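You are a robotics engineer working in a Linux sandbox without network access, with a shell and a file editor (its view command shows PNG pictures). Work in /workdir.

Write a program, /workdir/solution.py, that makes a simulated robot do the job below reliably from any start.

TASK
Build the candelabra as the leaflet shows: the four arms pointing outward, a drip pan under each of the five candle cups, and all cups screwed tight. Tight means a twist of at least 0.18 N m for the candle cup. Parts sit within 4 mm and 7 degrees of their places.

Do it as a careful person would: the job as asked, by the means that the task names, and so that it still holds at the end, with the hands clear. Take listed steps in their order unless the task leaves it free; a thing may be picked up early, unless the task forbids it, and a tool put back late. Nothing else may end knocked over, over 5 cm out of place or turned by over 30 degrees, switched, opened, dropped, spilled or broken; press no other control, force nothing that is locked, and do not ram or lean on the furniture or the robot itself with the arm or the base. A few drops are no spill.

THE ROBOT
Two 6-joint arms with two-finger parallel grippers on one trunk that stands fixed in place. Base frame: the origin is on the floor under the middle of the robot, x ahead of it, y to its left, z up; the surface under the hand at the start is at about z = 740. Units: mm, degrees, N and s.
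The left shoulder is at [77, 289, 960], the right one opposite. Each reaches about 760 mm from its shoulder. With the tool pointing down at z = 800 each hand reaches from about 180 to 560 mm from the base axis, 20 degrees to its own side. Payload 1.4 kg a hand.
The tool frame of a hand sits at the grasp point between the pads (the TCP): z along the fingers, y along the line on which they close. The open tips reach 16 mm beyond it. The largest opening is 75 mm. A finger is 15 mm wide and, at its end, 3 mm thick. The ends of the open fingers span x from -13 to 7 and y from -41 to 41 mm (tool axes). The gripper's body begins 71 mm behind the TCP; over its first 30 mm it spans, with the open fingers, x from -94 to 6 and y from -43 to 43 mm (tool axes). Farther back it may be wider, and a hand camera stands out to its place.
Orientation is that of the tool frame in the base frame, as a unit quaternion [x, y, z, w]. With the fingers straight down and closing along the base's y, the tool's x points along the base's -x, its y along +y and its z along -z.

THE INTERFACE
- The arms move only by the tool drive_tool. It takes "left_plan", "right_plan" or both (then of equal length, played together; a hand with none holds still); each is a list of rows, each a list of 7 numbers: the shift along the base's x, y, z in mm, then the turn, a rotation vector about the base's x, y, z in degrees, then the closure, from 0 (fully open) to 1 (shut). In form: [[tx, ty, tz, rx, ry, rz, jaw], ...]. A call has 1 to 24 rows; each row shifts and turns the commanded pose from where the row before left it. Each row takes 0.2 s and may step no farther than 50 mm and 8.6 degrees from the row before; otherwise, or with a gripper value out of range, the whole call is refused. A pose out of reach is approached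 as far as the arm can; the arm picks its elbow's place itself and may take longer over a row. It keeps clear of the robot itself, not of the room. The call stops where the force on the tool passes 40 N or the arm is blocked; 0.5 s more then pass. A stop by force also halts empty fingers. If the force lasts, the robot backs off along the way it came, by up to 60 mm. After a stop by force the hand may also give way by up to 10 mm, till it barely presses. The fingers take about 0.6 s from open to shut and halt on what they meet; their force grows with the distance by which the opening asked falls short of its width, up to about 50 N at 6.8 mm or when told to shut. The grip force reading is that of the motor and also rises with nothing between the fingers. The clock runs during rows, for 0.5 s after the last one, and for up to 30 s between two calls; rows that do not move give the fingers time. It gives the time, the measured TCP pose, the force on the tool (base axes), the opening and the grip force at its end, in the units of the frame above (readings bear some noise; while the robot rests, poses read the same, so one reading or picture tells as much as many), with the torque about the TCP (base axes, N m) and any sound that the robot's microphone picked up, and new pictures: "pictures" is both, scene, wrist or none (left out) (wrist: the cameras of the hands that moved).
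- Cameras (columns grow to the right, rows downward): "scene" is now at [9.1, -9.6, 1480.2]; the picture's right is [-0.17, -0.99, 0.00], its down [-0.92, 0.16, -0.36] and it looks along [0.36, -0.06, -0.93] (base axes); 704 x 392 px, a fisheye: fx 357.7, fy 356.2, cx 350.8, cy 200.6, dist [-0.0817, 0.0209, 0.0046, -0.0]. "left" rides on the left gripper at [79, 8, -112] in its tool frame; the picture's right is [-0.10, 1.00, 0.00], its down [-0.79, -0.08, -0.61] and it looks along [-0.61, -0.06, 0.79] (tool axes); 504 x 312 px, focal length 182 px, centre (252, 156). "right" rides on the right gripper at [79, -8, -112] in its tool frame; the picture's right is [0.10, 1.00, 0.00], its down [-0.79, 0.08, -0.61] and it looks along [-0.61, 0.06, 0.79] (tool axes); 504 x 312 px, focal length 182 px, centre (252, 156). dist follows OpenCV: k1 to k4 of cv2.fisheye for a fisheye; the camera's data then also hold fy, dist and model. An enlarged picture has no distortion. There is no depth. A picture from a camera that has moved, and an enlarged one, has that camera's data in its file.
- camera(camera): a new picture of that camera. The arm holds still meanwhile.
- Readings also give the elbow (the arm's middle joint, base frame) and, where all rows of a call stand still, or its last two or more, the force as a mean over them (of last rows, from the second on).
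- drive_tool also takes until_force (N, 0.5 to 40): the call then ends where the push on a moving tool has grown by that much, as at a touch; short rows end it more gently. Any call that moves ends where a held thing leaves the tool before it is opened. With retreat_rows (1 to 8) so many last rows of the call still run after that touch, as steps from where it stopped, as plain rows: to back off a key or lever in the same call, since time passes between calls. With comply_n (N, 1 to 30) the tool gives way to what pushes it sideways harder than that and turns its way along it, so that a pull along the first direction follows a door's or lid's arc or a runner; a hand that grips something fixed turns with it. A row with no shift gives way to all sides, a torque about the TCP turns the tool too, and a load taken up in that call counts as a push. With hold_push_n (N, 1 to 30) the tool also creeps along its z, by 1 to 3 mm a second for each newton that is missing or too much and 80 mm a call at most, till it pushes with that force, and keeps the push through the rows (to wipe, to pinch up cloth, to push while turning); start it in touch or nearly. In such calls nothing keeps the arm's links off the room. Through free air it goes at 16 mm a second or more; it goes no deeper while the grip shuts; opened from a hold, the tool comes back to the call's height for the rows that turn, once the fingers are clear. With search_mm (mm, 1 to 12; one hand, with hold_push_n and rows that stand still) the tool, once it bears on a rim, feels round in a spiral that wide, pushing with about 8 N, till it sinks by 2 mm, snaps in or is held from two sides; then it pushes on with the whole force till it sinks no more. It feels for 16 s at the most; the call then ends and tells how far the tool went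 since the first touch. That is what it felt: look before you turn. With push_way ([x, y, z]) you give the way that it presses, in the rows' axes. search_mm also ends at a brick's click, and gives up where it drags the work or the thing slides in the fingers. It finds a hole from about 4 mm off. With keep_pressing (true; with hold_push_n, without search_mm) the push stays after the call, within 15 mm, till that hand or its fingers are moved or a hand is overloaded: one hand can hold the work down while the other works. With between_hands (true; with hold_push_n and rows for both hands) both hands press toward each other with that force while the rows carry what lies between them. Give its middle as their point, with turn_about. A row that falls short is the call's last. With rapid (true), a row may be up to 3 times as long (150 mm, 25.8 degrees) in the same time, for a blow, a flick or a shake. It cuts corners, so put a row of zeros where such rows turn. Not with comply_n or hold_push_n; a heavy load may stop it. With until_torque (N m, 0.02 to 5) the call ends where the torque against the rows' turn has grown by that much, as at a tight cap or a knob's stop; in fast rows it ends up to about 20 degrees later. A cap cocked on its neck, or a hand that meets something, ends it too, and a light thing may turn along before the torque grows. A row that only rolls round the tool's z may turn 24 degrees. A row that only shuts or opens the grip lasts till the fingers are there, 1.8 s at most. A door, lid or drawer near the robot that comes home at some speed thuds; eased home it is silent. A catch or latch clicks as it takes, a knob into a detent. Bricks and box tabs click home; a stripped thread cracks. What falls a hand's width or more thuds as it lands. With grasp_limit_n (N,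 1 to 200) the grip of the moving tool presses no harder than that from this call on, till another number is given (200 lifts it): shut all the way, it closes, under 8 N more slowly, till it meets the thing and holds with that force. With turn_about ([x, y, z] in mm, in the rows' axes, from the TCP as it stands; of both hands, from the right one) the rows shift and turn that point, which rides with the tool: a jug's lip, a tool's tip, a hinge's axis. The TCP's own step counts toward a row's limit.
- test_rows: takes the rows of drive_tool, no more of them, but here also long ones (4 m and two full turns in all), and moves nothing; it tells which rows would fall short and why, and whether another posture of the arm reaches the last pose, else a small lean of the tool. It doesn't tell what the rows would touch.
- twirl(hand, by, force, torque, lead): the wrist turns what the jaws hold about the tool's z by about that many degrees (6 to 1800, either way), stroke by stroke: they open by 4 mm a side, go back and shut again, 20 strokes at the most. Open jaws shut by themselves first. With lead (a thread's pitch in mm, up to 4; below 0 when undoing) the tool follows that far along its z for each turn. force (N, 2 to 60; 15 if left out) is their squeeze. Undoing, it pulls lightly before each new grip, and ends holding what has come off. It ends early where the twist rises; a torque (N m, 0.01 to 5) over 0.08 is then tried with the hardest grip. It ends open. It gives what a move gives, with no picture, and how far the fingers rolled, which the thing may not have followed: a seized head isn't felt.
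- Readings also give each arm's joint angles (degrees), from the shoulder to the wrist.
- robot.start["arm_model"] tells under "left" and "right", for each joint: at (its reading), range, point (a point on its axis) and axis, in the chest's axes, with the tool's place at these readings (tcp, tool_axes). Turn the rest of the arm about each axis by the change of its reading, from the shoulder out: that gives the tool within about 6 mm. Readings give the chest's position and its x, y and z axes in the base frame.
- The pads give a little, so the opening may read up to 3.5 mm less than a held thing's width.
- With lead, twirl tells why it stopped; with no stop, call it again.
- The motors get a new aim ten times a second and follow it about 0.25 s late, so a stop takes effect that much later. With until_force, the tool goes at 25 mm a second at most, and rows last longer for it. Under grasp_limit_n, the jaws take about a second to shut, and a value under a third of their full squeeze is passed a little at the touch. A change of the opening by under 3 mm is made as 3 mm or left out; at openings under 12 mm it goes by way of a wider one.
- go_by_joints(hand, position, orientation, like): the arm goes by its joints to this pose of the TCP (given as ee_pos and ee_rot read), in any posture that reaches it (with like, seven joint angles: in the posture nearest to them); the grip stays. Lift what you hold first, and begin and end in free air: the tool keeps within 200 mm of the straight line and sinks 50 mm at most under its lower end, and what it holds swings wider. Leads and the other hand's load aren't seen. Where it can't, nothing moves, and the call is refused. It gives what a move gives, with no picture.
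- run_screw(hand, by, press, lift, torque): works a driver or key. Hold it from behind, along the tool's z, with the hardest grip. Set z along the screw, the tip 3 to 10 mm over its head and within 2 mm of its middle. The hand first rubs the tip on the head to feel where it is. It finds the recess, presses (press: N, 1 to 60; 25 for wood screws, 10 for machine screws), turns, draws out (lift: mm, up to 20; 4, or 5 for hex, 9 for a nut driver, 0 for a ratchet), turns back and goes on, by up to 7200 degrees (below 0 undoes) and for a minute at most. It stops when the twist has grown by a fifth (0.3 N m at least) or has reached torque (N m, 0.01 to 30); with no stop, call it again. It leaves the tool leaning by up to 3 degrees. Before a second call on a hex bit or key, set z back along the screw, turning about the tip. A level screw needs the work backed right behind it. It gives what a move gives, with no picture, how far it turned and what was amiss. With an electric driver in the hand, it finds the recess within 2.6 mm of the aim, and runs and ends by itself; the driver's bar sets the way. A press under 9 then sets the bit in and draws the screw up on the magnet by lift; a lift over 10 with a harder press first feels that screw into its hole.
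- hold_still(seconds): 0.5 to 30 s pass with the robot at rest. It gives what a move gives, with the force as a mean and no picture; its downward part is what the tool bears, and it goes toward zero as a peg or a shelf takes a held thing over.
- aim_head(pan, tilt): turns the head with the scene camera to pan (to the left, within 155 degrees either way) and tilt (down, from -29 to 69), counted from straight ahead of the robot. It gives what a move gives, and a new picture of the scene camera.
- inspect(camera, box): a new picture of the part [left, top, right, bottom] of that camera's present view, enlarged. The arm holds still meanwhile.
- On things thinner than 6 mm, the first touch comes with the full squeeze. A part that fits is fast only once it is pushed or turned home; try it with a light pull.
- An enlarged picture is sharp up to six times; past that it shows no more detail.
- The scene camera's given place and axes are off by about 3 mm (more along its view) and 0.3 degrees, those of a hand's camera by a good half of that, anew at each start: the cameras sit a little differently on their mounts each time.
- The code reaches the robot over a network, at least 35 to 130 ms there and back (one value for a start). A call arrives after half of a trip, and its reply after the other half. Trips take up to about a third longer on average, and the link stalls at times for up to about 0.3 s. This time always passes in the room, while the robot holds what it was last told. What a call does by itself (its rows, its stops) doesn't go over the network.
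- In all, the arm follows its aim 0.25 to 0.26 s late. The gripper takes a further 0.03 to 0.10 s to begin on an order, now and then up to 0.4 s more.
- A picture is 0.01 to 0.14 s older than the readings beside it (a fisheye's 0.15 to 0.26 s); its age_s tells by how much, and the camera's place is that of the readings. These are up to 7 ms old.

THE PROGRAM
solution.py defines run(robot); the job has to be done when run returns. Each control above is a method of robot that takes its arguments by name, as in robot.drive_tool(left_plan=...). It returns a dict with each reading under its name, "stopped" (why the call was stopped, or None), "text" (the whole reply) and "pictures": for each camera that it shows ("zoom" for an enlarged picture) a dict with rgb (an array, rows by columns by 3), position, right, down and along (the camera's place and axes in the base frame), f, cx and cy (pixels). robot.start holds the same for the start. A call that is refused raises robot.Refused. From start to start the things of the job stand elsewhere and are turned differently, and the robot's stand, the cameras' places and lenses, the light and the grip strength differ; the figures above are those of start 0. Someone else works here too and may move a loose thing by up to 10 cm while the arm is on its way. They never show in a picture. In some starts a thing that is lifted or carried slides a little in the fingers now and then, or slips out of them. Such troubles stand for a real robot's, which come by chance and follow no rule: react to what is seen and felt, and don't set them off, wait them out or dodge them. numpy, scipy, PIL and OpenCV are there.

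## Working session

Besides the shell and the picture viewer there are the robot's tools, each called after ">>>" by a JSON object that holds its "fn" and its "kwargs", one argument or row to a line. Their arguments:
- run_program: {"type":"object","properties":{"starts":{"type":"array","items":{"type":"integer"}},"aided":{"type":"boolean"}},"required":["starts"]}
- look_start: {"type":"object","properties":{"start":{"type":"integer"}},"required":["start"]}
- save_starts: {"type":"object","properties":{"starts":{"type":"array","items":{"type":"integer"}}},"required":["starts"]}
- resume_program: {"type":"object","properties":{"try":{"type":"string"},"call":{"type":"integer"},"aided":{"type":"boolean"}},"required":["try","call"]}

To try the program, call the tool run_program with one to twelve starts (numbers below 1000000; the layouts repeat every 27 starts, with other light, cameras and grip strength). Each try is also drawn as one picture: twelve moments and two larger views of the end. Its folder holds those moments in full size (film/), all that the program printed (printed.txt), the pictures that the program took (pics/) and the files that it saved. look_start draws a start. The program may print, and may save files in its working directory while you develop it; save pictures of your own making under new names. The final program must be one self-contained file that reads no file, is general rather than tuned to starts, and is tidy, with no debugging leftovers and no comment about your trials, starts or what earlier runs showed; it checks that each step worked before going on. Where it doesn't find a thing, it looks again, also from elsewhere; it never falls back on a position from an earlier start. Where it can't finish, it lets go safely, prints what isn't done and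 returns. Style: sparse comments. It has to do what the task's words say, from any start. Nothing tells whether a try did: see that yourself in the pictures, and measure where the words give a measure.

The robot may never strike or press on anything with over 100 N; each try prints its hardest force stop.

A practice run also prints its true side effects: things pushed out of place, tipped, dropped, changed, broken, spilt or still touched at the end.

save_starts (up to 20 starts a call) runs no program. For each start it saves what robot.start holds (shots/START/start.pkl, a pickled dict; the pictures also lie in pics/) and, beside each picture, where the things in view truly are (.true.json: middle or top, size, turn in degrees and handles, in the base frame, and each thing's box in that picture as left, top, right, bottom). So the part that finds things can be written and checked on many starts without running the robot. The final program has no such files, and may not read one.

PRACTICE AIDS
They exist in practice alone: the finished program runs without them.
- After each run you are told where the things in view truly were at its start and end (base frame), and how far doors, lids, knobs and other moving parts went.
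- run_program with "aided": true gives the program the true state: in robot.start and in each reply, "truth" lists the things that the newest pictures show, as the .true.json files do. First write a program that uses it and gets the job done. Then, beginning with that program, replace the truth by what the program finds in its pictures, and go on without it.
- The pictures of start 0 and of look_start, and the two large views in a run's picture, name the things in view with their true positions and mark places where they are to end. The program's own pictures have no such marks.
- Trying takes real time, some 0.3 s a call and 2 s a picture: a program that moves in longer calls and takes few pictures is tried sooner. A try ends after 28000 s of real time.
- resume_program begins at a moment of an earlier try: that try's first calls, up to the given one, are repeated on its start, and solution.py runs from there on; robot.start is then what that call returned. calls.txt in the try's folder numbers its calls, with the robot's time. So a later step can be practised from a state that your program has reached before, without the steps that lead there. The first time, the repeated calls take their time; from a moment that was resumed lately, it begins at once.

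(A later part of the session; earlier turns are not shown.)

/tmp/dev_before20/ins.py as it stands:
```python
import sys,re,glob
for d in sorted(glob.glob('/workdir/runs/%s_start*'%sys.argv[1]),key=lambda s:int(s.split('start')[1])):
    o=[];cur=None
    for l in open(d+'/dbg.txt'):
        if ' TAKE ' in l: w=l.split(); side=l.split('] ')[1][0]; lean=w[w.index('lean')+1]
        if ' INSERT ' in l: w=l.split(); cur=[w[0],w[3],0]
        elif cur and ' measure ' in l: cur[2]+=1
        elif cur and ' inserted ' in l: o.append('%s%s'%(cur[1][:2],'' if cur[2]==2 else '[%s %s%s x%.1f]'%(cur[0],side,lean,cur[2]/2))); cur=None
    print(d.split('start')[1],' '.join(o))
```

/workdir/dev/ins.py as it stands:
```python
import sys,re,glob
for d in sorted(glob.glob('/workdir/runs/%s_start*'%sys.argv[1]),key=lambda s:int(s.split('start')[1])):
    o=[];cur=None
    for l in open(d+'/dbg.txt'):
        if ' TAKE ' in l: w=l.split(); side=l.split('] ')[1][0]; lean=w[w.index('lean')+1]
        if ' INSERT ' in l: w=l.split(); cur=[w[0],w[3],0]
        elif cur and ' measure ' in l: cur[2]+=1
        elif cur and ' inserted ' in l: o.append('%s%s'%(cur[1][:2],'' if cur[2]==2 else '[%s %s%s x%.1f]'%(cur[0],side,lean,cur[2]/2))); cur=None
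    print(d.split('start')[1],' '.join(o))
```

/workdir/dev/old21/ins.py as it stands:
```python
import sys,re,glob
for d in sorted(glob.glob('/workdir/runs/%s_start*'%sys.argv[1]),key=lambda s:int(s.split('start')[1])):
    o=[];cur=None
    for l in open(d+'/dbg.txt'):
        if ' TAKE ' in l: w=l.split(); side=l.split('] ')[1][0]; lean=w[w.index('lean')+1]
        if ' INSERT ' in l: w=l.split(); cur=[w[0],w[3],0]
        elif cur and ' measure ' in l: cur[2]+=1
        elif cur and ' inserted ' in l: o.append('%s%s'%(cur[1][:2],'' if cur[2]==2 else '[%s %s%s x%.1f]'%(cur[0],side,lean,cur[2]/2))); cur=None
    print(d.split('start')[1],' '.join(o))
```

>>> {"fn": "run_program", "kwargs": {
  "starts": [14,15,16,17,18,19,28,32,34,36,37,38],
  "aided": true
}}

```text
start 14: the program ran to its end; ended at 1362 s after 1076 calls; force stops 0; side effects: none; picture: runs/022_start14/film.png
truly, at the start (base frame, mm): candelabra foot middle [532.0, 134.0, 830.0], turned 129.0 degrees; chased stem middle [367.0, 121.0, 762.0], turned -107.0 degrees; blue bead middle [414.0, 182.0, 749.0], turned 170.0 degrees; arm hub middle [352.0, 425.0, 753.0], turned 132.0 degrees; flanged neck middle [550.0, 387.0, 758.0], turned -103.0 degrees; scrolled arm middle [311.0, 205.0, 766.0], turned -114.0 degrees; drip pan middle [346.0, -176.0, 746.0], turned 44.0 degrees; scrolled arm middle [420.0, 532.0, 766.0], turned 179.0 degrees; drip pan middle [456.0, -152.0, 746.0], turned -164.0 degrees; scrolled arm middle [564.0, 279.0, 766.0], turned 62.0 degrees; drip pan middle [420.0, -317.0, 746.0], turned 55.0 degrees; scrolled arm middle [606.0, 474.0, 766.0], turned 33.0 degrees; drip pan middle [339.0, -56.0, 746.0], turned 37.0 degrees; drip pan middle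 [596.0, -274.0, 746.0], turned -177.0 degrees; candle cup middle [518.0, -176.0, 756.0], turned 81.0 degrees; candle cup middle [425.0, -25.0, 756.0], turned -144.0 degrees
truly, at the end (base frame, mm): candelabra foot middle [392.0, 14.0, 830.0], turned 133.0 degrees; chased stem middle [392.0, 14.0, 796.0], turned -117.0 degrees; blue bead middle [392.0, 13.0, 828.0], turned 160.0 degrees; arm hub middle [393.0, 14.0, 850.0], turned 49.0 degrees; flanged neck middle [393.0, 14.0, 889.0], turned -143.0 degrees; scrolled arm middle [361.0, -22.0, 865.0], turned -131.0 degrees; drip pan middle [337.0, 66.0, 886.0], turned 62.0 degrees; scrolled arm middle [357.0, 46.0, 865.0], turned 137.0 degrees; drip pan middle [342.0, -43.0, 885.0], turned -145.0 degrees; scrolled arm middle [426.0, 48.0, 865.0], turned 45.0 degrees; drip pan middle [392.0, 13.0, 913.0], turned 103.0 degrees; scrolled arm middle [428.0, -19.0, 865.0], turned -44.0 degrees; drip pan middle [449.0, -39.0, 886.0], turned 53.0 degrees; drip pan middle [447.0, 69.0, 885.0], turned -141.0 degrees; candle cup middle [342.0, -44.0, 900.0], turned 75.0 degrees; candle cup middle [392.0, 14.0, 928.0], turned 106.0 degrees
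calls 1076 clock 1362 0 troubles

start 15: the program ran to its end; ended at 1465 s after 1107 calls; force stops 0; side effects: none; picture: runs/022_start15/film.png
truly, at the start (base frame, mm): candelabra foot middle [510.0, 75.0, 830.0], turned 93.0 degrees; chased stem middle [567.0, -52.0, 762.0], turned -5.0 degrees; blue bead middle [730.0, 275.0, 749.0], turned 146.0 degrees; arm hub middle [588.0, 243.0, 753.0], turned 141.0 degrees; flanged neck middle [452.0, 303.0, 758.0], turned 81.0 degrees; scrolled arm middle [372.0, 316.0, 766.0], turned -142.0 degrees; drip pan middle [381.0, 108.0, 746.0], turned -34.0 degrees; scrolled arm middle [650.0, 50.0, 766.0], turned 63.0 degrees; drip pan middle [678.0, -272.0, 746.0], turned -2.0 degrees; scrolled arm middle [438.0, 409.0, 766.0], turned 123.0 degrees; drip pan middle [382.0, -132.0, 746.0], turned -2.0 degrees; scrolled arm middle [511.0, 212.0, 772.0], turned 90.0 degrees; drip pan middle [478.0, -149.0, 746.0], turned 60.0 degrees; drip pan middle [628.0, -145.0, 746.0], turned -146.0 degrees; candle cup middle [664.0, -375.0, 756.0], turned 116.0 degrees; candle cup middle [565.0, -391.0, 756.0], turned -88.0 degrees
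truly, at the end (base frame, mm): candelabra foot middle [377.0, 22.0, 830.0], turned 103.0 degrees; chased stem middle [377.0, 22.0, 796.0], turned 23.0 degrees; blue bead middle [378.0, 22.0, 828.0], turned 104.0 degrees; arm hub middle [378.0, 22.0, 850.0], turned 128.0 degrees; flanged neck middle [377.0, 22.0, 889.0], turned 28.0 degrees; scrolled arm middle [339.0, -7.0, 865.0], turned -144.0 degrees; drip pan middle [334.0, 85.0, 885.0], turned -42.0 degrees; scrolled arm middle [416.0, 51.0, 865.0], turned 38.0 degrees; drip pan middle [423.0, -40.0, 885.0], turned 24.0 degrees; scrolled arm middle [350.0, 61.0, 865.0], turned 125.0 degrees; drip pan middle [316.0, -23.0, 886.0], turned 5.0 degrees; scrolled arm middle [406.0, -17.0, 865.0], turned -55.0 degrees; drip pan middle [377.0, 22.0, 913.0], turned 87.0 degrees; drip pan middle [440.0, 69.0, 885.0], turned -121.0 degrees; candle cup middle [439.0, 69.0, 900.0], turned 148.0 degrees; candle cup middle [423.0, -41.0, 900.0], turned -68.0 degrees
calls 1107 clock 1465 0 troubles

start 16: the program ran to its end; ended at 1489 s after 1203 calls; force stops 0; side effects: none; picture: runs/022_start16/film.png
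truly, at the start (base frame, mm): candelabra foot middle [551.0, 33.0, 830.0], turned 157.0 degrees; chased stem middle [436.0, 372.0, 762.0], turned 14.0 degrees; blue bead middle [411.0, 62.0, 749.0], turned 20.0 degrees; arm hub middle [293.0, 376.0, 753.0], turned -10.0 degrees; flanged neck middle [518.0, 356.0, 758.0], turned -105.0 degrees; scrolled arm middle [608.0, 345.0, 766.0], turned 148.0 degrees; drip pan middle [328.0, 53.0, 746.0], turned 38.0 degrees; scrolled arm middle [418.0, 118.0, 766.0], turned -168.0 degrees; drip pan middle [432.0, -11.0, 746.0], turned 18.0 degrees; scrolled arm middle [474.0, 473.0, 766.0], turned -70.0 degrees; drip pan middle [434.0, -102.0, 746.0], turned 54.0 degrees; scrolled arm middle [572.0, 498.0, 766.0], turned 52.0 degrees; drip pan middle [359.0, -349.0, 746.0], turned 54.0 degrees; drip pan middle [533.0, -191.0, 746.0], turned -16.0 degrees; candle cup middle [385.0, -242.0, 756.0], turned -82.0 degrees; candle cup middle [306.0, -99.0, 756.0], turned 8.0 degrees
truly, at the end (base frame, mm): candelabra foot middle [377.0, 12.0, 830.0], turned 158.0 degrees; chased stem middle [377.0, 12.0, 796.0], turned -58.0 degrees; blue bead middle [377.0, 11.0, 828.0], turned 12.0 degrees; arm hub middle [377.0, 12.0, 850.0], turned -149.0 degrees; flanged neck middle [376.0, 12.0, 889.0], turned -166.0 degrees; scrolled arm middle [354.0, 53.0, 865.0], turned 119.0 degrees; drip pan middle [446.0, 46.0, 885.0], turned 15.0 degrees; scrolled arm middle [336.0, -12.0, 865.0], turned -151.0 degrees; drip pan middle [377.0, 11.0, 913.0], turned 17.0 degrees; scrolled arm middle [420.0, 34.0, 865.0], turned 26.0 degrees; drip pan middle [341.0, 78.0, 886.0], turned 92.0 degrees; scrolled arm middle [401.0, -30.0, 865.0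], turned -62.0 degrees; drip pan middle [415.0, -55.0, 886.0], turned 81.0 degrees; drip pan middle [311.0, -25.0, 885.0], turned 7.0 degrees; candle cup middle [377.0, 12.0, 928.0], turned 137.0 degrees; candle cup middle [446.0, 47.0, 900.0], turned -2.0 degrees
calls 1203 clock 1489 0 troubles

start 17: the program ran to its end; ended at 1396 s after 1103 calls; force stops 0; side effects: none; picture: runs/022_start17/film.png
truly, at the start (base frame, mm): candelabra foot middle [531.0, -15.0, 830.0], turned -13.0 degrees; chased stem middle [627.0, 106.0, 762.0], turned 163.0 degrees; blue bead middle [513.0, 252.0, 749.0], turned 152.0 degrees; arm hub middle [642.0, -19.0, 753.0], turned 11.0 degrees; flanged neck middle [604.0, 258.0, 758.0], turned -134.0 degrees; scrolled arm middle [453.0, 415.0, 766.0], turned 6.0 degrees; drip pan middle [524.0, -429.0, 746.0], turned -60.0 degrees; scrolled arm middle [471.0, 349.0, 766.0], turned 88.0 degrees; drip pan middle [588.0, -230.0, 746.0], turned 57.0 degrees; scrolled arm middle [493.0, -172.0, 766.0], turned -46.0 degrees; drip pan middle [438.0, -389.0, 746.0], turned -118.0 degrees; scrolled arm middle [411.0, 323.0, 766.0], turned -83.0 degrees; drip pan middle [379.0, -228.0, 746.0], turned -107.0 degrees; drip pan middle [406.0, 13.0, 746.0], turned 61.0 degrees; candle cup middle [376.0, -66.0, 756.0], turned -54.0 degrees; candle cup middle [474.0, -316.0, 756.0], turned 85.0 degrees
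truly, at the end (base frame, mm): candelabra foot middle [389.0, 9.0, 830.0], turned -17.0 degrees; chased stem middle [390.0, 9.0, 796.0], turned 137.0 degrees; blue bead middle [390.0, 9.0, 828.0], turned 103.0 degrees; arm hub middle [389.0, 9.0, 850.0], turned 28.0 degrees; flanged neck middle [390.0, 9.0, 889.0], turned 163.0 degrees; scrolled arm middle [346.0, -12.0, 865.0], turned -154.0 degrees; drip pan middle [423.0, -59.0, 886.0], turned -18.0 degrees; scrolled arm middle [410.0, -34.0, 865.0], turned -64.0 degrees; drip pan middle [459.0, 41.0, 885.0], turned 82.0 degrees; scrolled arm middle [432.0, 29.0, 865.0], turned 24.0 degrees; drip pan middle [390.0, 9.0, 913.0], turned -80.0 degrees; scrolled arm middle [368.0, 52.0, 865.0], turned 116.0 degrees; drip pan middle [356.0, 77.0, 886.0], turned -91.0 degrees; drip pan middle [319.0, -25.0, 885.0], turned 37.0 degrees; candle cup middle [423.0, -60.0, 901.0], turned -105.0 degrees; candle cup middle [355.0, 78.0, 901.0], turned 107.0 degrees
calls 1103 clock 1396 2 troubles

start 18: the program ran to its end; ended at 594 s after 598 calls; force stops 0; side effects: none; picture: runs/022_start18/film.png
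truly, at the start (base frame, mm): candelabra foot middle [467.0, 30.0, 830.0], turned 176.0 degrees; chased stem middle [610.0, 266.0, 762.0], turned -143.0 degrees; blue bead middle [599.0, 91.0, 749.0], turned 167.0 degrees; arm hub middle [636.0, 372.0, 753.0], turned 119.0 degrees; flanged neck middle [505.0, 364.0, 758.0], turned 23.0 degrees; scrolled arm middle [423.0, 131.0, 766.0], turned 21.0 degrees; drip pan middle [317.0, -26.0, 746.0], turned 5.0 degrees; scrolled arm middle [395.0, 287.0, 773.0], turned -148.0 degrees; drip pan middle [301.0, -242.0, 746.0], turned 150.0 degrees; scrolled arm middle [322.0, 85.0, 766.0], turned 49.0 degrees; drip pan middle [453.0, -405.0, 746.0], turned -168.0 degrees; scrolled arm middle [569.0, 218.0, 766.0], turned -3.0 degrees; drip pan middle [444.0, -224.0, 746.0], turned -23.0 degrees; drip pan middle [607.0, -388.0, 746.0], turned 29.0 degrees; candle cup middle [460.0, -122.0, 756.0], turned 50.0 degrees; candle cup middle [573.0, -69.0, 756.0], turned -29.0 degrees
truly, at the end (base frame, mm): candelabra foot middle [398.0, -1.0, 830.0], turned 174.0 degrees; chased stem middle [398.0, -1.0, 796.0], turned 177.0 degrees; blue bead middle [398.0, -1.0, 828.0], turned 165.0 degrees; arm hub middle [398.0, -1.0, 850.0], turned 50.0 degrees; flanged neck middle [505.0, 364.0, 758.0], turned 23.0 degrees; scrolled arm middle [367.0, -38.0, 864.0], turned -130.0 degrees; drip pan middle [341.0, -395.0, 746.0], turned -65.0 degrees; scrolled arm middle [362.0, 30.0, 865.0], turned 140.0 degrees; drip pan middle [301.0, -242.0, 746.0], turned 150.0 degrees; scrolled arm middle [89.0, -176.0, 53.0], turned 66.0 degrees; scrolled arm middle [435.0, -32.0, 865.0], turned -40.0 degrees; drip pan middle [444.0, -224.0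, 746.0], turned -23.0 degrees; drip pan middle [607.0, -388.0, 746.0], turned 29.0 degrees; candle cup middle [460.0, -122.0, 756.0], turned 50.0 degrees; candle cup middle [573.0, -69.0, 756.0], turned -29.0 degrees; candle cup middle [514.0, -212.0, 756.0], turned 168.0 degrees
calls 598 clock 594 9 troubles

start 19: the program ran to its end; ended at 1425 s after 1125 calls; force stops 0; side effects: none; picture: runs/022_start19/film.png
truly, at the start (base frame, mm): candelabra foot middle [592.0, -10.0, 830.0], turned -92.0 degrees; chased stem middle [518.0, -194.0, 762.0], turned -134.0 degrees; blue bead middle [652.0, 365.0, 749.0], turned 2.0 degrees; arm hub middle [398.0, 65.0, 753.0], turned -61.0 degrees; flanged neck middle [481.0, 306.0, 758.0], turned 32.0 degrees; scrolled arm middle [530.0, 123.0, 766.0], turned -8.0 degrees; drip pan middle [473.0, 41.0, 746.0], turned -93.0 degrees; scrolled arm middle [437.0, -155.0, 766.0], turned 7.0 degrees; drip pan middle [436.0, -270.0, 746.0], turned 152.0 degrees; scrolled arm middle [696.0, 289.0, 766.0], turned 154.0 degrees; drip pan middle [400.0, -384.0, 746.0], turned 96.0 degrees; scrolled arm middle [562.0, 421.0, 766.0], turned 20.0 degrees; drip pan middle [589.0, -138.0, 746.0], turned -49.0 degrees; drip pan middle [712.0, -300.0, 746.0], turned 133.0 degrees; candle cup middle [545.0, -283.0, 756.0], turned 16.0 degrees; candle cup middle [627.0, -210.0, 756.0], turned 38.0 degrees
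truly, at the end (base frame, mm): candelabra foot middle [382.0, 5.0, 830.0], turned -91.0 degrees; chased stem middle [382.0, 4.0, 796.0], turned -106.0 degrees; blue bead middle [382.0, 5.0, 828.0], turned -49.0 degrees; arm hub middle [383.0, 5.0, 850.0], turned -50.0 degrees; flanged neck middle [382.0, 5.0, 889.0], turned -19.0 degrees; scrolled arm middle [413.0, -33.0, 865.0], turned -52.0 degrees; drip pan middle [382.0, 5.0, 913.0], turned -113.0 degrees; scrolled arm middle [419.0, 36.0, 865.0], turned 40.0 degrees; drip pan middle [431.0, -57.0, 885.0], turned 170.0 degrees; scrolled arm middle [353.0, 42.0, 865.0], turned 127.0 degrees; drip pan middle [324.0, -43.0, 886.0], turned 146.0 degrees; scrolled arm middle [346.0, -25.0, 865.0], turned -142.0 degrees; drip pan middle [441.0, 55.0, 885.0], turned -27.0 degrees; drip pan middle [336.0, 66.0, 885.0], turned 153.0 degrees; candle cup middle [336.0, 66.0, 900.0], turned 45.0 degrees; candle cup middle [442.0, 54.0, 900.0], turned 49.0 degrees
calls 1125 clock 1425 0 troubles

start 28: the program ran to its end; ended at 1495 s after 1153 calls; force stops 0; side effects: none; picture: runs/022_start28/film.png
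truly, at the start (base frame, mm): candelabra foot middle [505.0, 25.0, 830.0], turned 0.0 degrees; chased stem middle [538.0, 130.0, 762.0], turned -108.0 degrees; blue bead middle [552.0, 376.0, 749.0], turned 165.0 degrees; arm hub middle [521.0, 294.0, 753.0], turned 102.0 degrees; flanged neck middle [354.0, 375.0, 758.0], turned -109.0 degrees; scrolled arm middle [490.0, 148.0, 766.0], turned 89.0 degrees; drip pan middle [481.0, -149.0, 746.0], turned 165.0 degrees; scrolled arm middle [442.0, 294.0, 766.0], turned -34.0 degrees; drip pan middle [299.0, -115.0, 746.0], turned -30.0 degrees; scrolled arm middle [623.0, 329.0, 766.0], turned -46.0 degrees; drip pan middle [359.0, -222.0, 746.0], turned 16.0 degrees; scrolled arm middle [249.0, 269.0, 766.0], turned 97.0 degrees; drip pan middle [389.0, -51.0, 746.0], turned -154.0 degrees; drip pan middle [296.0, 31.0, 746.0], turned -96.0 degrees; candle cup middle [292.0, -307.0, 756.0], turned 89.0 degrees; candle cup middle [516.0, -310.0, 756.0], turned -90.0 degrees
truly, at the end (base frame, mm): candelabra foot middle [389.0, 21.0, 830.0], turned 1.0 degrees; chased stem middle [389.0, 20.0, 796.0], turned -135.0 degrees; blue bead middle [389.0, 21.0, 828.0], turned 119.0 degrees; arm hub middle [389.0, 21.0, 850.0], turned 43.0 degrees; flanged neck middle [389.0, 21.0, 889.0], turned 173.0 degrees; scrolled arm middle [358.0, 57.0, 865.0], turned 130.0 degrees; drip pan middle [333.0, -31.0, 885.0], turned -173.0 degrees; scrolled arm middle [354.0, -12.0, 865.0], turned -138.0 degrees; drip pan middle [448.0, 70.0, 885.0], turned 30.0 degrees; scrolled arm middle [421.0, -15.0, 865.0], turned -50.0 degrees; drip pan middle [340.0, 78.0, 886.0], turned 47.0 degrees; scrolled arm middle [426.0, 51.0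, 865.0], turned 39.0 degrees; drip pan middle [439.0, -37.0, 886.0], turned -161.0 degrees; drip pan middle [389.0, 21.0, 913.0], turned -104.0 degrees; candle cup middle [332.0, -31.0, 900.0], turned 147.0 degrees; candle cup middle [389.0, 21.0, 928.0], turned -159.0 degrees
calls 1153 clock 1495 1 troubles

start 32: the program ran to its end; ended at 1440 s after 1125 calls; force stops 0; side effects: none; picture: runs/022_start32/film.png
truly, at the start (base frame, mm): candelabra foot middle [428.0, 187.0, 830.0], turned -106.0 degrees; chased stem middle [436.0, 650.0, 762.0], turned -94.0 degrees; blue bead middle [486.0, 409.0, 749.0], turned 54.0 degrees; arm hub middle [536.0, 548.0, 753.0], turned 145.0 degrees; flanged neck middle [310.0, 626.0, 758.0], turned -110.0 degrees; scrolled arm middle [256.0, 146.0, 766.0], turned -143.0 degrees; drip pan middle [471.0, 308.0, 746.0], turned 63.0 degrees; scrolled arm middle [286.0, 311.0, 766.0], turned 141.0 degrees; drip pan middle [468.0, -122.0, 746.0], turned 17.0 degrees; scrolled arm middle [381.0, 556.0, 766.0], turned 129.0 degrees; drip pan middle [224.0, -105.0, 746.0], turned 174.0 degrees; scrolled arm middle [361.0, 321.0, 766.0], turned 62.0 degrees; drip pan middle [379.0, -204.0, 746.0], turned 134.0 degrees; drip pan middle [448.0, -45.0, 746.0], turned -7.0 degrees; candle cup middle [413.0, 42.0, 756.0], turned 171.0 degrees; candle cup middle [314.0, -115.0, 756.0], turned 16.0 degrees
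truly, at the end (base frame, mm): candelabra foot middle [366.0, 38.0, 830.0], turned -104.0 degrees; chased stem middle [365.0, 38.0, 796.0], turned 175.0 degrees; blue bead middle [366.0, 38.0, 828.0], turned 4.0 degrees; arm hub middle [366.0, 38.0, 850.0], turned 52.0 degrees; flanged neck middle [366.0, 38.0, 889.0], turned 143.0 degrees; scrolled arm middle [403.0, 8.0, 865.0], turned -39.0 degrees; drip pan middle [366.0, 38.0, 913.0], turned 23.0 degrees; scrolled arm middle [328.0, 68.0, 865.0], turned 142.0 degrees; drip pan middle [316.0, -21.0, 885.0], turned 47.0 degrees; scrolled arm middle [397.0, 74.0, 865.0], turned 49.0 degrees; drip pan middle [415.0, 96.0, 885.0], turned -37.0 degrees; scrolled arm middle [335.0, 1.0, 865.0], turned -130.0 degrees; drip pan middle [426.0, -10.0, 886.0], turned 165.0 degrees; drip pan middle [306.0, 86.0, 885.0], turned 15.0 degrees; candle cup middle [425.0, -10.0, 901.0], turned -171.0 degrees; candle cup middle [366.0, 38.0, 928.0], turned -88.0 degrees
calls 1125 clock 1440 1 troubles

start 34: the program ran to its end; ended at 1339 s after 1078 calls; force stops 0; side effects: none; picture: runs/022_start34/film.png
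truly, at the start (base frame, mm): candelabra foot middle [645.0, -52.0, 830.0], turned 81.0 degrees; chased stem middle [509.0, -71.0, 762.0], turned -92.0 degrees; blue bead middle [653.0, 293.0, 749.0], turned -14.0 degrees; arm hub middle [626.0, 199.0, 753.0], turned 11.0 degrees; flanged neck middle [583.0, 281.0, 758.0], turned -154.0 degrees; scrolled arm middle [670.0, 65.0, 766.0], turned 24.0 degrees; drip pan middle [670.0, -188.0, 746.0], turned -134.0 degrees; scrolled arm middle [465.0, 251.0, 766.0], turned 15.0 degrees; drip pan middle [500.0, -340.0, 746.0], turned -102.0 degrees; scrolled arm middle [484.0, -211.0, 766.0], turned -37.0 degrees; drip pan middle [439.0, -64.0, 746.0], turned 71.0 degrees; scrolled arm middle [462.0, -144.0, 766.0], turned 7.0 degrees; drip pan middle [404.0, -283.0, 746.0], turned -4.0 degrees; drip pan middle [568.0, -551.0, 746.0], turned 35.0 degrees; candle cup middle [579.0, -224.0, 756.0], turned 11.0 degrees; candle cup middle [424.0, -467.0, 756.0], turned 47.0 degrees
truly, at the end (base frame, mm): candelabra foot middle [431.0, -18.0, 830.0], turned 76.0 degrees; chased stem middle [431.0, -18.0, 796.0], turned -96.0 degrees; blue bead middle [431.0, -17.0, 828.0], turned -49.0 degrees; arm hub middle [431.0, -18.0, 850.0], turned -47.0 degrees; flanged neck middle [431.0, -18.0, 889.0], turned 159.0 degrees; scrolled arm middle [467.0, 14.0, 865.0], turned 40.0 degrees; drip pan middle [490.0, 33.0, 885.0], turned -105.0 degrees; scrolled arm middle [396.0, -51.0, 865.0], turned -137.0 degrees; drip pan middle [431.0, -18.0, 913.0], turned -58.0 degrees; scrolled arm middle [399.0, 18.0, 865.0], turned 132.0 degrees; drip pan middle [380.0, 40.0, 885.0], turned 71.0 degrees; scrolled arm middle [463.0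, -54.0, 865.0], turned -49.0 degrees; drip pan middle [375.0, -71.0, 885.0], turned 29.0 degrees; drip pan middle [483.0, -76.0, 885.0], turned 88.0 degrees; candle cup middle [489.0, 32.0, 900.0], turned 150.0 degrees; candle cup middle [483.0, -76.0, 900.0], turned 20.0 degrees
calls 1078 clock 1339 0 troubles

start 36: the program ran to its end; ended at 1448 s after 1059 calls; force stops 0; side effects: none; picture: runs/022_start36/film.png
truly, at the start (base frame, mm): candelabra foot middle [489.0, 32.0, 830.0], turned 0.0 degrees; chased stem middle [315.0, 191.0, 762.0], turned 34.0 degrees; blue bead middle [580.0, 184.0, 749.0], turned 8.0 degrees; arm hub middle [672.0, 452.0, 753.0], turned -170.0 degrees; flanged neck middle [582.0, 370.0, 758.0], turned 60.0 degrees; scrolled arm middle [500.0, 432.0, 766.0], turned 138.0 degrees; drip pan middle [593.0, 72.0, 746.0], turned 167.0 degrees; scrolled arm middle [491.0, 521.0, 766.0], turned 132.0 degrees; drip pan middle [470.0, -249.0, 746.0], turned -13.0 degrees; scrolled arm middle [323.0, 234.0, 747.0], turned 169.0 degrees; drip pan middle [325.0, 61.0, 746.0], turned 13.0 degrees; scrolled arm middle [438.0, 347.0, 773.0], turned -36.0 degrees; drip pan middle [453.0, 182.0, 746.0], turned 149.0 degrees; drip pan middle [570.0, -149.0, 746.0], turned 129.0 degrees; candle cup middle [328.0, -129.0, 756.0], turned -79.0 degrees; candle cup middle [389.0, 170.0, 756.0], turned -6.0 degrees
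truly, at the end (base frame, mm): candelabra foot middle [375.0, 27.0, 830.0], turned -4.0 degrees; chased stem middle [375.0, 27.0, 796.0], turned 5.0 degrees; blue bead middle [375.0, 28.0, 828.0], turned -24.0 degrees; arm hub middle [374.0, 28.0, 850.0], turned 130.0 degrees; flanged neck middle [374.0, 27.0, 889.0], turned 10.0 degrees; scrolled arm middle [345.0, 65.0, 865.0], turned 127.0 degrees; drip pan middle [434.0, 77.0, 886.0], turned 147.0 degrees; scrolled arm middle [411.0, 58.0, 865.0], turned 40.0 degrees; drip pan middle [314.0, -19.0, 885.0], turned 24.0 degrees; scrolled arm middle [337.0, -2.0, 865.0], turned -143.0 degrees; drip pan middle [375.0, 27.0, 913.0], turned 5.0 degrees; scrolled arm middle [404.0, -10.0, 865.0], turned -52.0 degrees; drip pan middle [327.0, 89.0, 885.0], turned 126.0 degrees; drip pan middle [422.0, -33.0, 885.0], turned 155.0 degrees; candle cup middle [375.0, 27.0, 928.0], turned 176.0 degrees; candle cup middle [433.0, 77.0, 900.0], turned -57.0 degrees
calls 1059 clock 1448 0 troubles

start 37: the program ran to its end; ended at 1508 s after 1120 calls; force stops 0; side effects: none; picture: runs/022_start37/film.png
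truly, at the start (base frame, mm): candelabra foot middle [546.0, -128.0, 830.0], turned 133.0 degrees; chased stem middle [633.0, 166.0, 762.0], turned 134.0 degrees; blue bead middle [367.0, 339.0, 749.0], turned 135.0 degrees; arm hub middle [737.0, 297.0, 753.0], turned -34.0 degrees; flanged neck middle [535.0, 1.0, 758.0], turned 77.0 degrees; scrolled arm middle [563.0, 175.0, 766.0], turned -102.0 degrees; drip pan middle [450.0, 45.0, 746.0], turned 91.0 degrees; scrolled arm middle [411.0, 111.0, 766.0], turned -11.0 degrees; drip pan middle [439.0, -397.0, 746.0], turned -67.0 degrees; scrolled arm middle [356.0, 250.0, 766.0], turned -92.0 degrees; drip pan middle [513.0, -258.0, 746.0], turned -57.0 degrees; scrolled arm middle [608.0, 387.0, 766.0], turned 141.0 degrees; drip pan middle [386.0, -153.0, 746.0], turned -172.0 degrees; drip pan middle [566.0, -384.0, 746.0], turned 22.0 degrees; candle cup middle [371.0, 32.0, 756.0], turned 154.0 degrees; candle cup middle [626.0, 52.0, 756.0], turned -95.0 degrees
truly, at the end (base frame, mm): candelabra foot middle [389.0, -12.0, 830.0], turned 120.0 degrees; chased stem middle [389.0, -12.0, 796.0], turned 99.0 degrees; blue bead middle [389.0, -12.0, 828.0], turned 77.0 degrees; arm hub middle [389.0, -12.0, 850.0], turned -49.0 degrees; flanged neck middle [389.0, -13.0, 889.0], turned 87.0 degrees; scrolled arm middle [420.0, -49.0, 865.0], turned -51.0 degrees; drip pan middle [450.0, 34.0, 885.0], turned 68.0 degrees; scrolled arm middle [427.0, 17.0, 865.0], turned 37.0 degrees; drip pan middle [330.0, -60.0, 886.0], turned -10.0 degrees; scrolled arm middle [352.0, -42.0, 865.0], turned -142.0 degrees; drip pan middle [389.0, -13.0, 913.0], turned -27.0 degrees; scrolled arm middle [358.0,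 24.0, 865.0], turned 130.0 degrees; drip pan middle [438.0, -71.0, 886.0], turned -135.0 degrees; drip pan middle [340.0, 46.0, 886.0], turned 79.0 degrees; candle cup middle [340.0, 46.0, 900.0], turned 117.0 degrees; candle cup middle [450.0, 35.0, 900.0], turned -137.0 degrees
calls 1120 clock 1508 1 troubles

start 38: the program ran to its end; ended at 1377 s after 1027 calls; force stops 0; side effects: none; picture: runs/022_start38/film.png
truly, at the start (base frame, mm): candelabra foot middle [504.0, -165.0, 830.0], turned 2.0 degrees; chased stem middle [648.0, -85.0, 762.0], turned 1.0 degrees; blue bead middle [392.0, 200.0, 749.0], turned -174.0 degrees; arm hub middle [736.0, 178.0, 753.0], turned 54.0 degrees; flanged neck middle [547.0, 289.0, 758.0], turned 112.0 degrees; scrolled arm middle [364.0, -173.0, 766.0], turned -126.0 degrees; drip pan middle [601.0, -341.0, 746.0], turned 3.0 degrees; scrolled arm middle [591.0, -14.0, 766.0], turned 137.0 degrees; drip pan middle [438.0, -348.0, 746.0], turned 5.0 degrees; scrolled arm middle [480.0, 177.0, 766.0], turned -94.0 degrees; drip pan middle [590.0, -491.0, 746.0], turned -97.0 degrees; scrolled arm middle [493.0, -46.0, 766.0], turned -150.0 degrees; drip pan middle [413.0, -471.0, 746.0], turned -7.0 degrees; drip pan middle [489.0, -420.0, 746.0], turned 19.0 degrees; candle cup middle [343.0, -328.0, 756.0], turned -125.0 degrees; candle cup middle [573.0, -278.0, 756.0], turned 64.0 degrees
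truly, at the end (base frame, mm): candelabra foot middle [372.0, -83.0, 830.0], turned -4.0 degrees; chased stem middle [372.0, -82.0, 796.0], turned 11.0 degrees; blue bead middle [372.0, -82.0, 828.0], turned 156.0 degrees; arm hub middle [373.0, -83.0, 850.0], turned 41.0 degrees; flanged neck middle [373.0, -83.0, 889.0], turned 62.0 degrees; scrolled arm middle [336.0, -113.0, 865.0], turned -141.0 degrees; drip pan middle [323.0, -24.0, 886.0], turned 44.0 degrees; scrolled arm middle [410.0, -53.0, 865.0], turned 37.0 degrees; drip pan middle [372.0, -83.0, 913.0], turned 46.0 degrees; scrolled arm middle [403.0, -119.0, 865.0], turned -51.0 degrees; drip pan middle [422.0, -141.0, 886.0], turned -49.0 degrees; scrolled arm middle [341.0, -46.0, 865.0], turned 131.0 degrees; drip pan middle [313.0, -132.0, 885.0], turned 51.0 degrees; drip pan middle [433.0, -36.0, 885.0], turned 57.0 degrees; candle cup middle [313.0, -132.0, 900.0], turned -120.0 degrees; candle cup middle [372.0, -83.0, 928.0], turned -24.0 degrees
calls 1027 clock 1377 0 troubles
```

```bash
cd /workdir/runs; for d in 022_start*; do echo "== $d"; grep -E "TROUBLE|SHOVE|STOP|HEARD|CONFIRM|CAP|Trace" $d/dbg.txt | cut -c1-190; done; cd ../dev; python3 ins.py 022
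```

```text
== 022_start14
== 022_start15
== 022_start16
== 022_start17
   STOP 37 drive_tool stopped in row 5 (right hand): the held thing left the tool; the commanded pose is now the measured one
37 t36 TROUBLE the cup slipped ['bring_foot', 'clear_away', 'pick', 'check_hold']
427 t483 TROUBLE the pan was not in its place ['advance', 'mount', 'pick', 'take', 'take', 'sight_loose']
== 022_start18
   STOP 200 drive_tool stopped in row 6 (right hand): the held thing left the tool; the commanded pose is now the measured one
200 t218 TROUBLE a move was stopped ['advance', 'mount', 'insert', 'insert', 'travel', 'travel', 'run_along']
   HEARD 201 thud
360 t390 TROUBLE no arm was found ['advance', 'mount', 'choose', 'find']
394 t419 TROUBLE no arm was found ['advance', 'mount', 'choose', 'find']
428 t448 TROUBLE no arm was found ['advance', 'mount', 'choose', 'find']
462 t477 TROUBLE no arm was found ['advance', 'mount', 'choose', 'find']
496 t506 TROUBLE no arm was found ['advance', 'mount', 'choose', 'find']
530 t535 TROUBLE no arm was found ['advance', 'mount', 'choose', 'find']
564 t565 TROUBLE no arm was found ['advance', 'mount', 'choose', 'find']
598 t594 TROUBLE no arm was found ['advance', 'mount', 'choose', 'find']
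== 022_start19
== 022_start28
   STOP 185 drive_tool stopped in row 4 (left hand): the force on the tool changed by as much as was asked; the commanded pose now lies on the row's line, as far along as th
1031 t1299 TROUBLE a move was stopped ['advance', 'mount', 'insert', 'insert', 'travel', 'travel', 'run_along']
== 022_start32
700 t796 TROUBLE the hand met something by the pan ['advance', 'mount', 'pick', 'take', 'take']
== 022_start34
== 022_start36
== 022_start37
   STOP 657 drive_tool stopped in row 7 (right hand): the held thing left the tool; the commanded pose is now the measured one
657 t796 TROUBLE the pan slipped ['advance', 'mount', 'pick', 'check_hold']
== 022_start38
14 st be hu ar ar ar ar ne pa cu pa pa pa pa cu cu cu cu
15 st be hu ar ar ar ar ne pa cu pa pa pa pa cu cu cu cu
16 st be hu ar ar ar ar ne pa cu pa pa pa pa cu cu cu cu
17 st be hu ar ar ar ar ne pa cu pa pa pa pa cu cu cu cu
18 st be hu ar[199 115 x0.0] ar ar ar
19 st be hu ar ar ar ar ne pa cu pa pa pa pa cu cu cu cu
28 st be hu ar ar ar ar[359 115 x2.0] ne pa cu pa pa pa pa cu cu cu cu[1030 130 x0.0] cu
32 st be hu ar ar ar ar ne pa cu pa pa pa pa cu cu cu cu
34 st be hu ar ar ar ar ne pa cu pa pa pa pa cu cu cu cu
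36 st be hu ar ar ar ar ne pa cu pa pa pa pa cu cu cu cu
37 st be hu ar ar ar ar ne pa cu pa pa pa pa cu cu cu cu
38 st be hu ar ar ar ar ne pa cu pa pa pa pa cu cu cu cu
```

```bash
cd /workdir/runs; for s in 14 16 28 38; do echo "== $s"; grep SKEW 022_start$s/dbg.txt | sed 's/np.float64//g' | cut -c1-190; done
```

```text
== 14
778 t901   SKEW -0.2 [((-40.2), ''), ((49.0), ''), ((139.7), ''), ((-130.5), '*')] true [50.0] [-131.0, 140.0, 49.0, -41.0]
861 t1029   SKEW -3.8 [((-44.4), '*'), ((49.4), ''), ((139.6), ''), ((-130.7), '')] true [49.0] [-131.0, 139.0, 49.0, -45.0]
869 t1042   SKEW -3.6 [((-44.1), '*'), ((49.6), ''), ((139.6), ''), ((-130.7), '')] true [49.0] [-131.0, 139.0, 49.0, -44.0]
877 t1054   SKEW -3.5 [((-43.8), '*'), ((49.7), ''), ((139.7), ''), ((-130.7), '')] true [49.0] [-131.0, 139.0, 49.0, -44.0]
966 t1190   SKEW -3.2 [((-43.1), ''), ((49.4), ''), ((136.1), '*'), ((-130.7), '')] true [49.0] [-131.0, 136.0, 49.0, -44.0]
973 t1200   SKEW -3.4 [((-43.1), ''), ((49.5), ''), ((136.1), '*'), ((-129.6), '')] true [49.0] [-131.0, 136.0, 49.0, -44.0]
980 t1209   SKEW -3.2 [((-43.1), ''), ((49.4), ''), ((136.2), '*'), ((-129.9), '')] true [49.0] [-131.0, 136.0, 49.0, -44.0]
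1067 t1344   SKEW -2.5 [((-43.4), ''), ((44.4), '*'), ((136.9), ''), ((-130.8), '')] true [49.0] [-131.0, 137.0, 44.0, -44.0]
1074 t1354   SKEW -1.9 [((-43.4), ''), ((45.0), '*'), ((136.9), ''), ((-131.0), '')] true [49.0] [-131.0, 137.0, 45.0, -44.0]
== 16
882 t1016   SKEW -5.1 [((126.0), ''), ((-53.8), ''), ((35.1), ''), ((-149.1), '*')] true [-143.0] [126.0, -149.0, 36.0, -53.0]
889 t1025   SKEW -3.4 [((126.1), ''), ((-53.7), ''), ((35.3), ''), ((-147.4), '*')] true [-143.0] [126.0, -147.0, 36.0, -53.0]
896 t1033   SKEW -2.6 [((126.2), ''), ((-53.6), ''), ((35.5), ''), ((-146.3), '*')] true [-143.0] [126.0, -146.0, 36.0, -53.0]
997 t1183   SKEW -2.2 [((123.4), ''), ((-59.6), '*'), ((32.6), ''), ((-148.5), '')] true [-146.0] [124.0, -148.0, 33.0, -59.0]
1004 t1192   SKEW -2.2 [((123.4), ''), ((-59.4), '*'), ((32.8), ''), ((-148.4), '')] true [-146.0] [124.0, -148.0, 33.0, -59.0]
1011 t1201   SKEW -2.1 [((123.5), ''), ((-59.1), '*'), ((32.9), ''), ((-148.4), '')] true [-146.0] [124.0, -148.0, 33.0, -59.0]
1100 t1332   SKEW -1.3 [((119.9), '*'), ((-60.3), ''), ((31.3), ''), ((-148.6), '')] true [-147.0] [120.0, -149.0, 32.0, -60.0]
1195 t1474   SKEW -2.3 [((118.1), ''), ((-62.1), ''), ((25.8), '*'), ((-151.6), '')] true [-149.0] [119.0, -151.0, 26.0, -61.0]
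1202 t1483   SKEW -1.7 [((117.9), ''), ((-62.3), ''), ((26.3), '*'), ((-151.8), '')] true [-149.0] [119.0, -151.0, 26.0, -62.0]
== 28
805 t939   SKEW -3.1 [((-136.4), ''), ((133.9), ''), ((43.6), ''), ((-49.4), '*')] true [43.0] [133.0, -137.0, -50.0, 43.0]
813 t952   SKEW -2.9 [((-136.3), ''), ((134.0), ''), ((43.5), ''), ((-49.2), '*')] true [43.0] [133.0, -137.0, -50.0, 43.0]
821 t966   SKEW -2.5 [((-136.4), ''), ((133.9), ''), ((43.5), ''), ((-48.9), '*')] true [43.0] [133.0, -137.0, -50.0, 43.0]
919 t1122   SKEW -0.5 [((-136.8), '*'), ((133.7), ''), ((44.1), ''), ((-48.7), '')] true [43.0] [133.0, -138.0, -50.0, 43.0]
1001 t1249   SKEW -3.4 [((-136.8), ''), ((129.7), '*'), ((43.5), ''), ((-48.5), '')] true [43.0] [129.0, -138.0, -50.0, 43.0]
1008 t1258   SKEW -3.1 [((-136.7), ''), ((130.2), '*'), ((43.6), ''), ((-48.6), '')] true [43.0] [129.0, -138.0, -50.0, 43.0]
1015 t1268   SKEW -2.7 [((-136.6), ''), ((130.7), '*'), ((43.6), ''), ((-48.6), '')] true [43.0] [130.0, -138.0, -50.0, 43.0]
1145 t1479   SKEW -2.6 [((-136.9), ''), ((131.1), ''), ((39.0), '*'), ((-48.4), '')] true [43.0] [130.0, -138.0, -50.0, 38.0]
1152 t1488   SKEW -1.9 [((-137.0), ''), ((131.2), ''), ((39.6), '*'), ((-48.5), '')] true [43.0] [130.0, -138.0, -50.0, 39.0]
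== 38
739 t911   SKEW -5.3 [((132.1), ''), ((-47.3), ''), ((41.7), ''), ((-143.2), '*')] true [42.0] [-143.0, 42.0, -48.0, 132.0]
746 t921   SKEW -3.5 [((132.2), ''), ((-47.4), ''), ((41.8), ''), ((-141.3), '*')] true [42.0] [-142.0, 42.0, -48.0, 132.0]
753 t930   SKEW -2.7 [((132.2), ''), ((-47.4), ''), ((41.9), ''), ((-140.5), '*')] true [42.0] [-141.0, 42.0, -48.0, 132.0]
851 t1093   SKEW 0.5 [((131.5), '*'), ((-47.7), ''), ((41.1), ''), ((-140.3), '')] true [41.0] [-141.0, 41.0, -48.0, 131.0]
934 t1226   SKEW -1.4 [((131.2), ''), ((-50.7), '*'), ((40.7), ''), ((-140.6), '')] true [41.0] [-141.0, 41.0, -51.0, 131.0]
1018 t1360   SKEW -3.3 [((131.2), ''), ((-50.4), ''), ((36.3), '*'), ((-140.8), '')] true [41.0] [-141.0, 36.0, -51.0, 131.0]
1025 t1369   SKEW -1.9 [((131.2), ''), ((-50.5), ''), ((37.5), '*'), ((-140.8), '')] true [41.0] [-141.0, 37.0, -51.0, 131.0]
```

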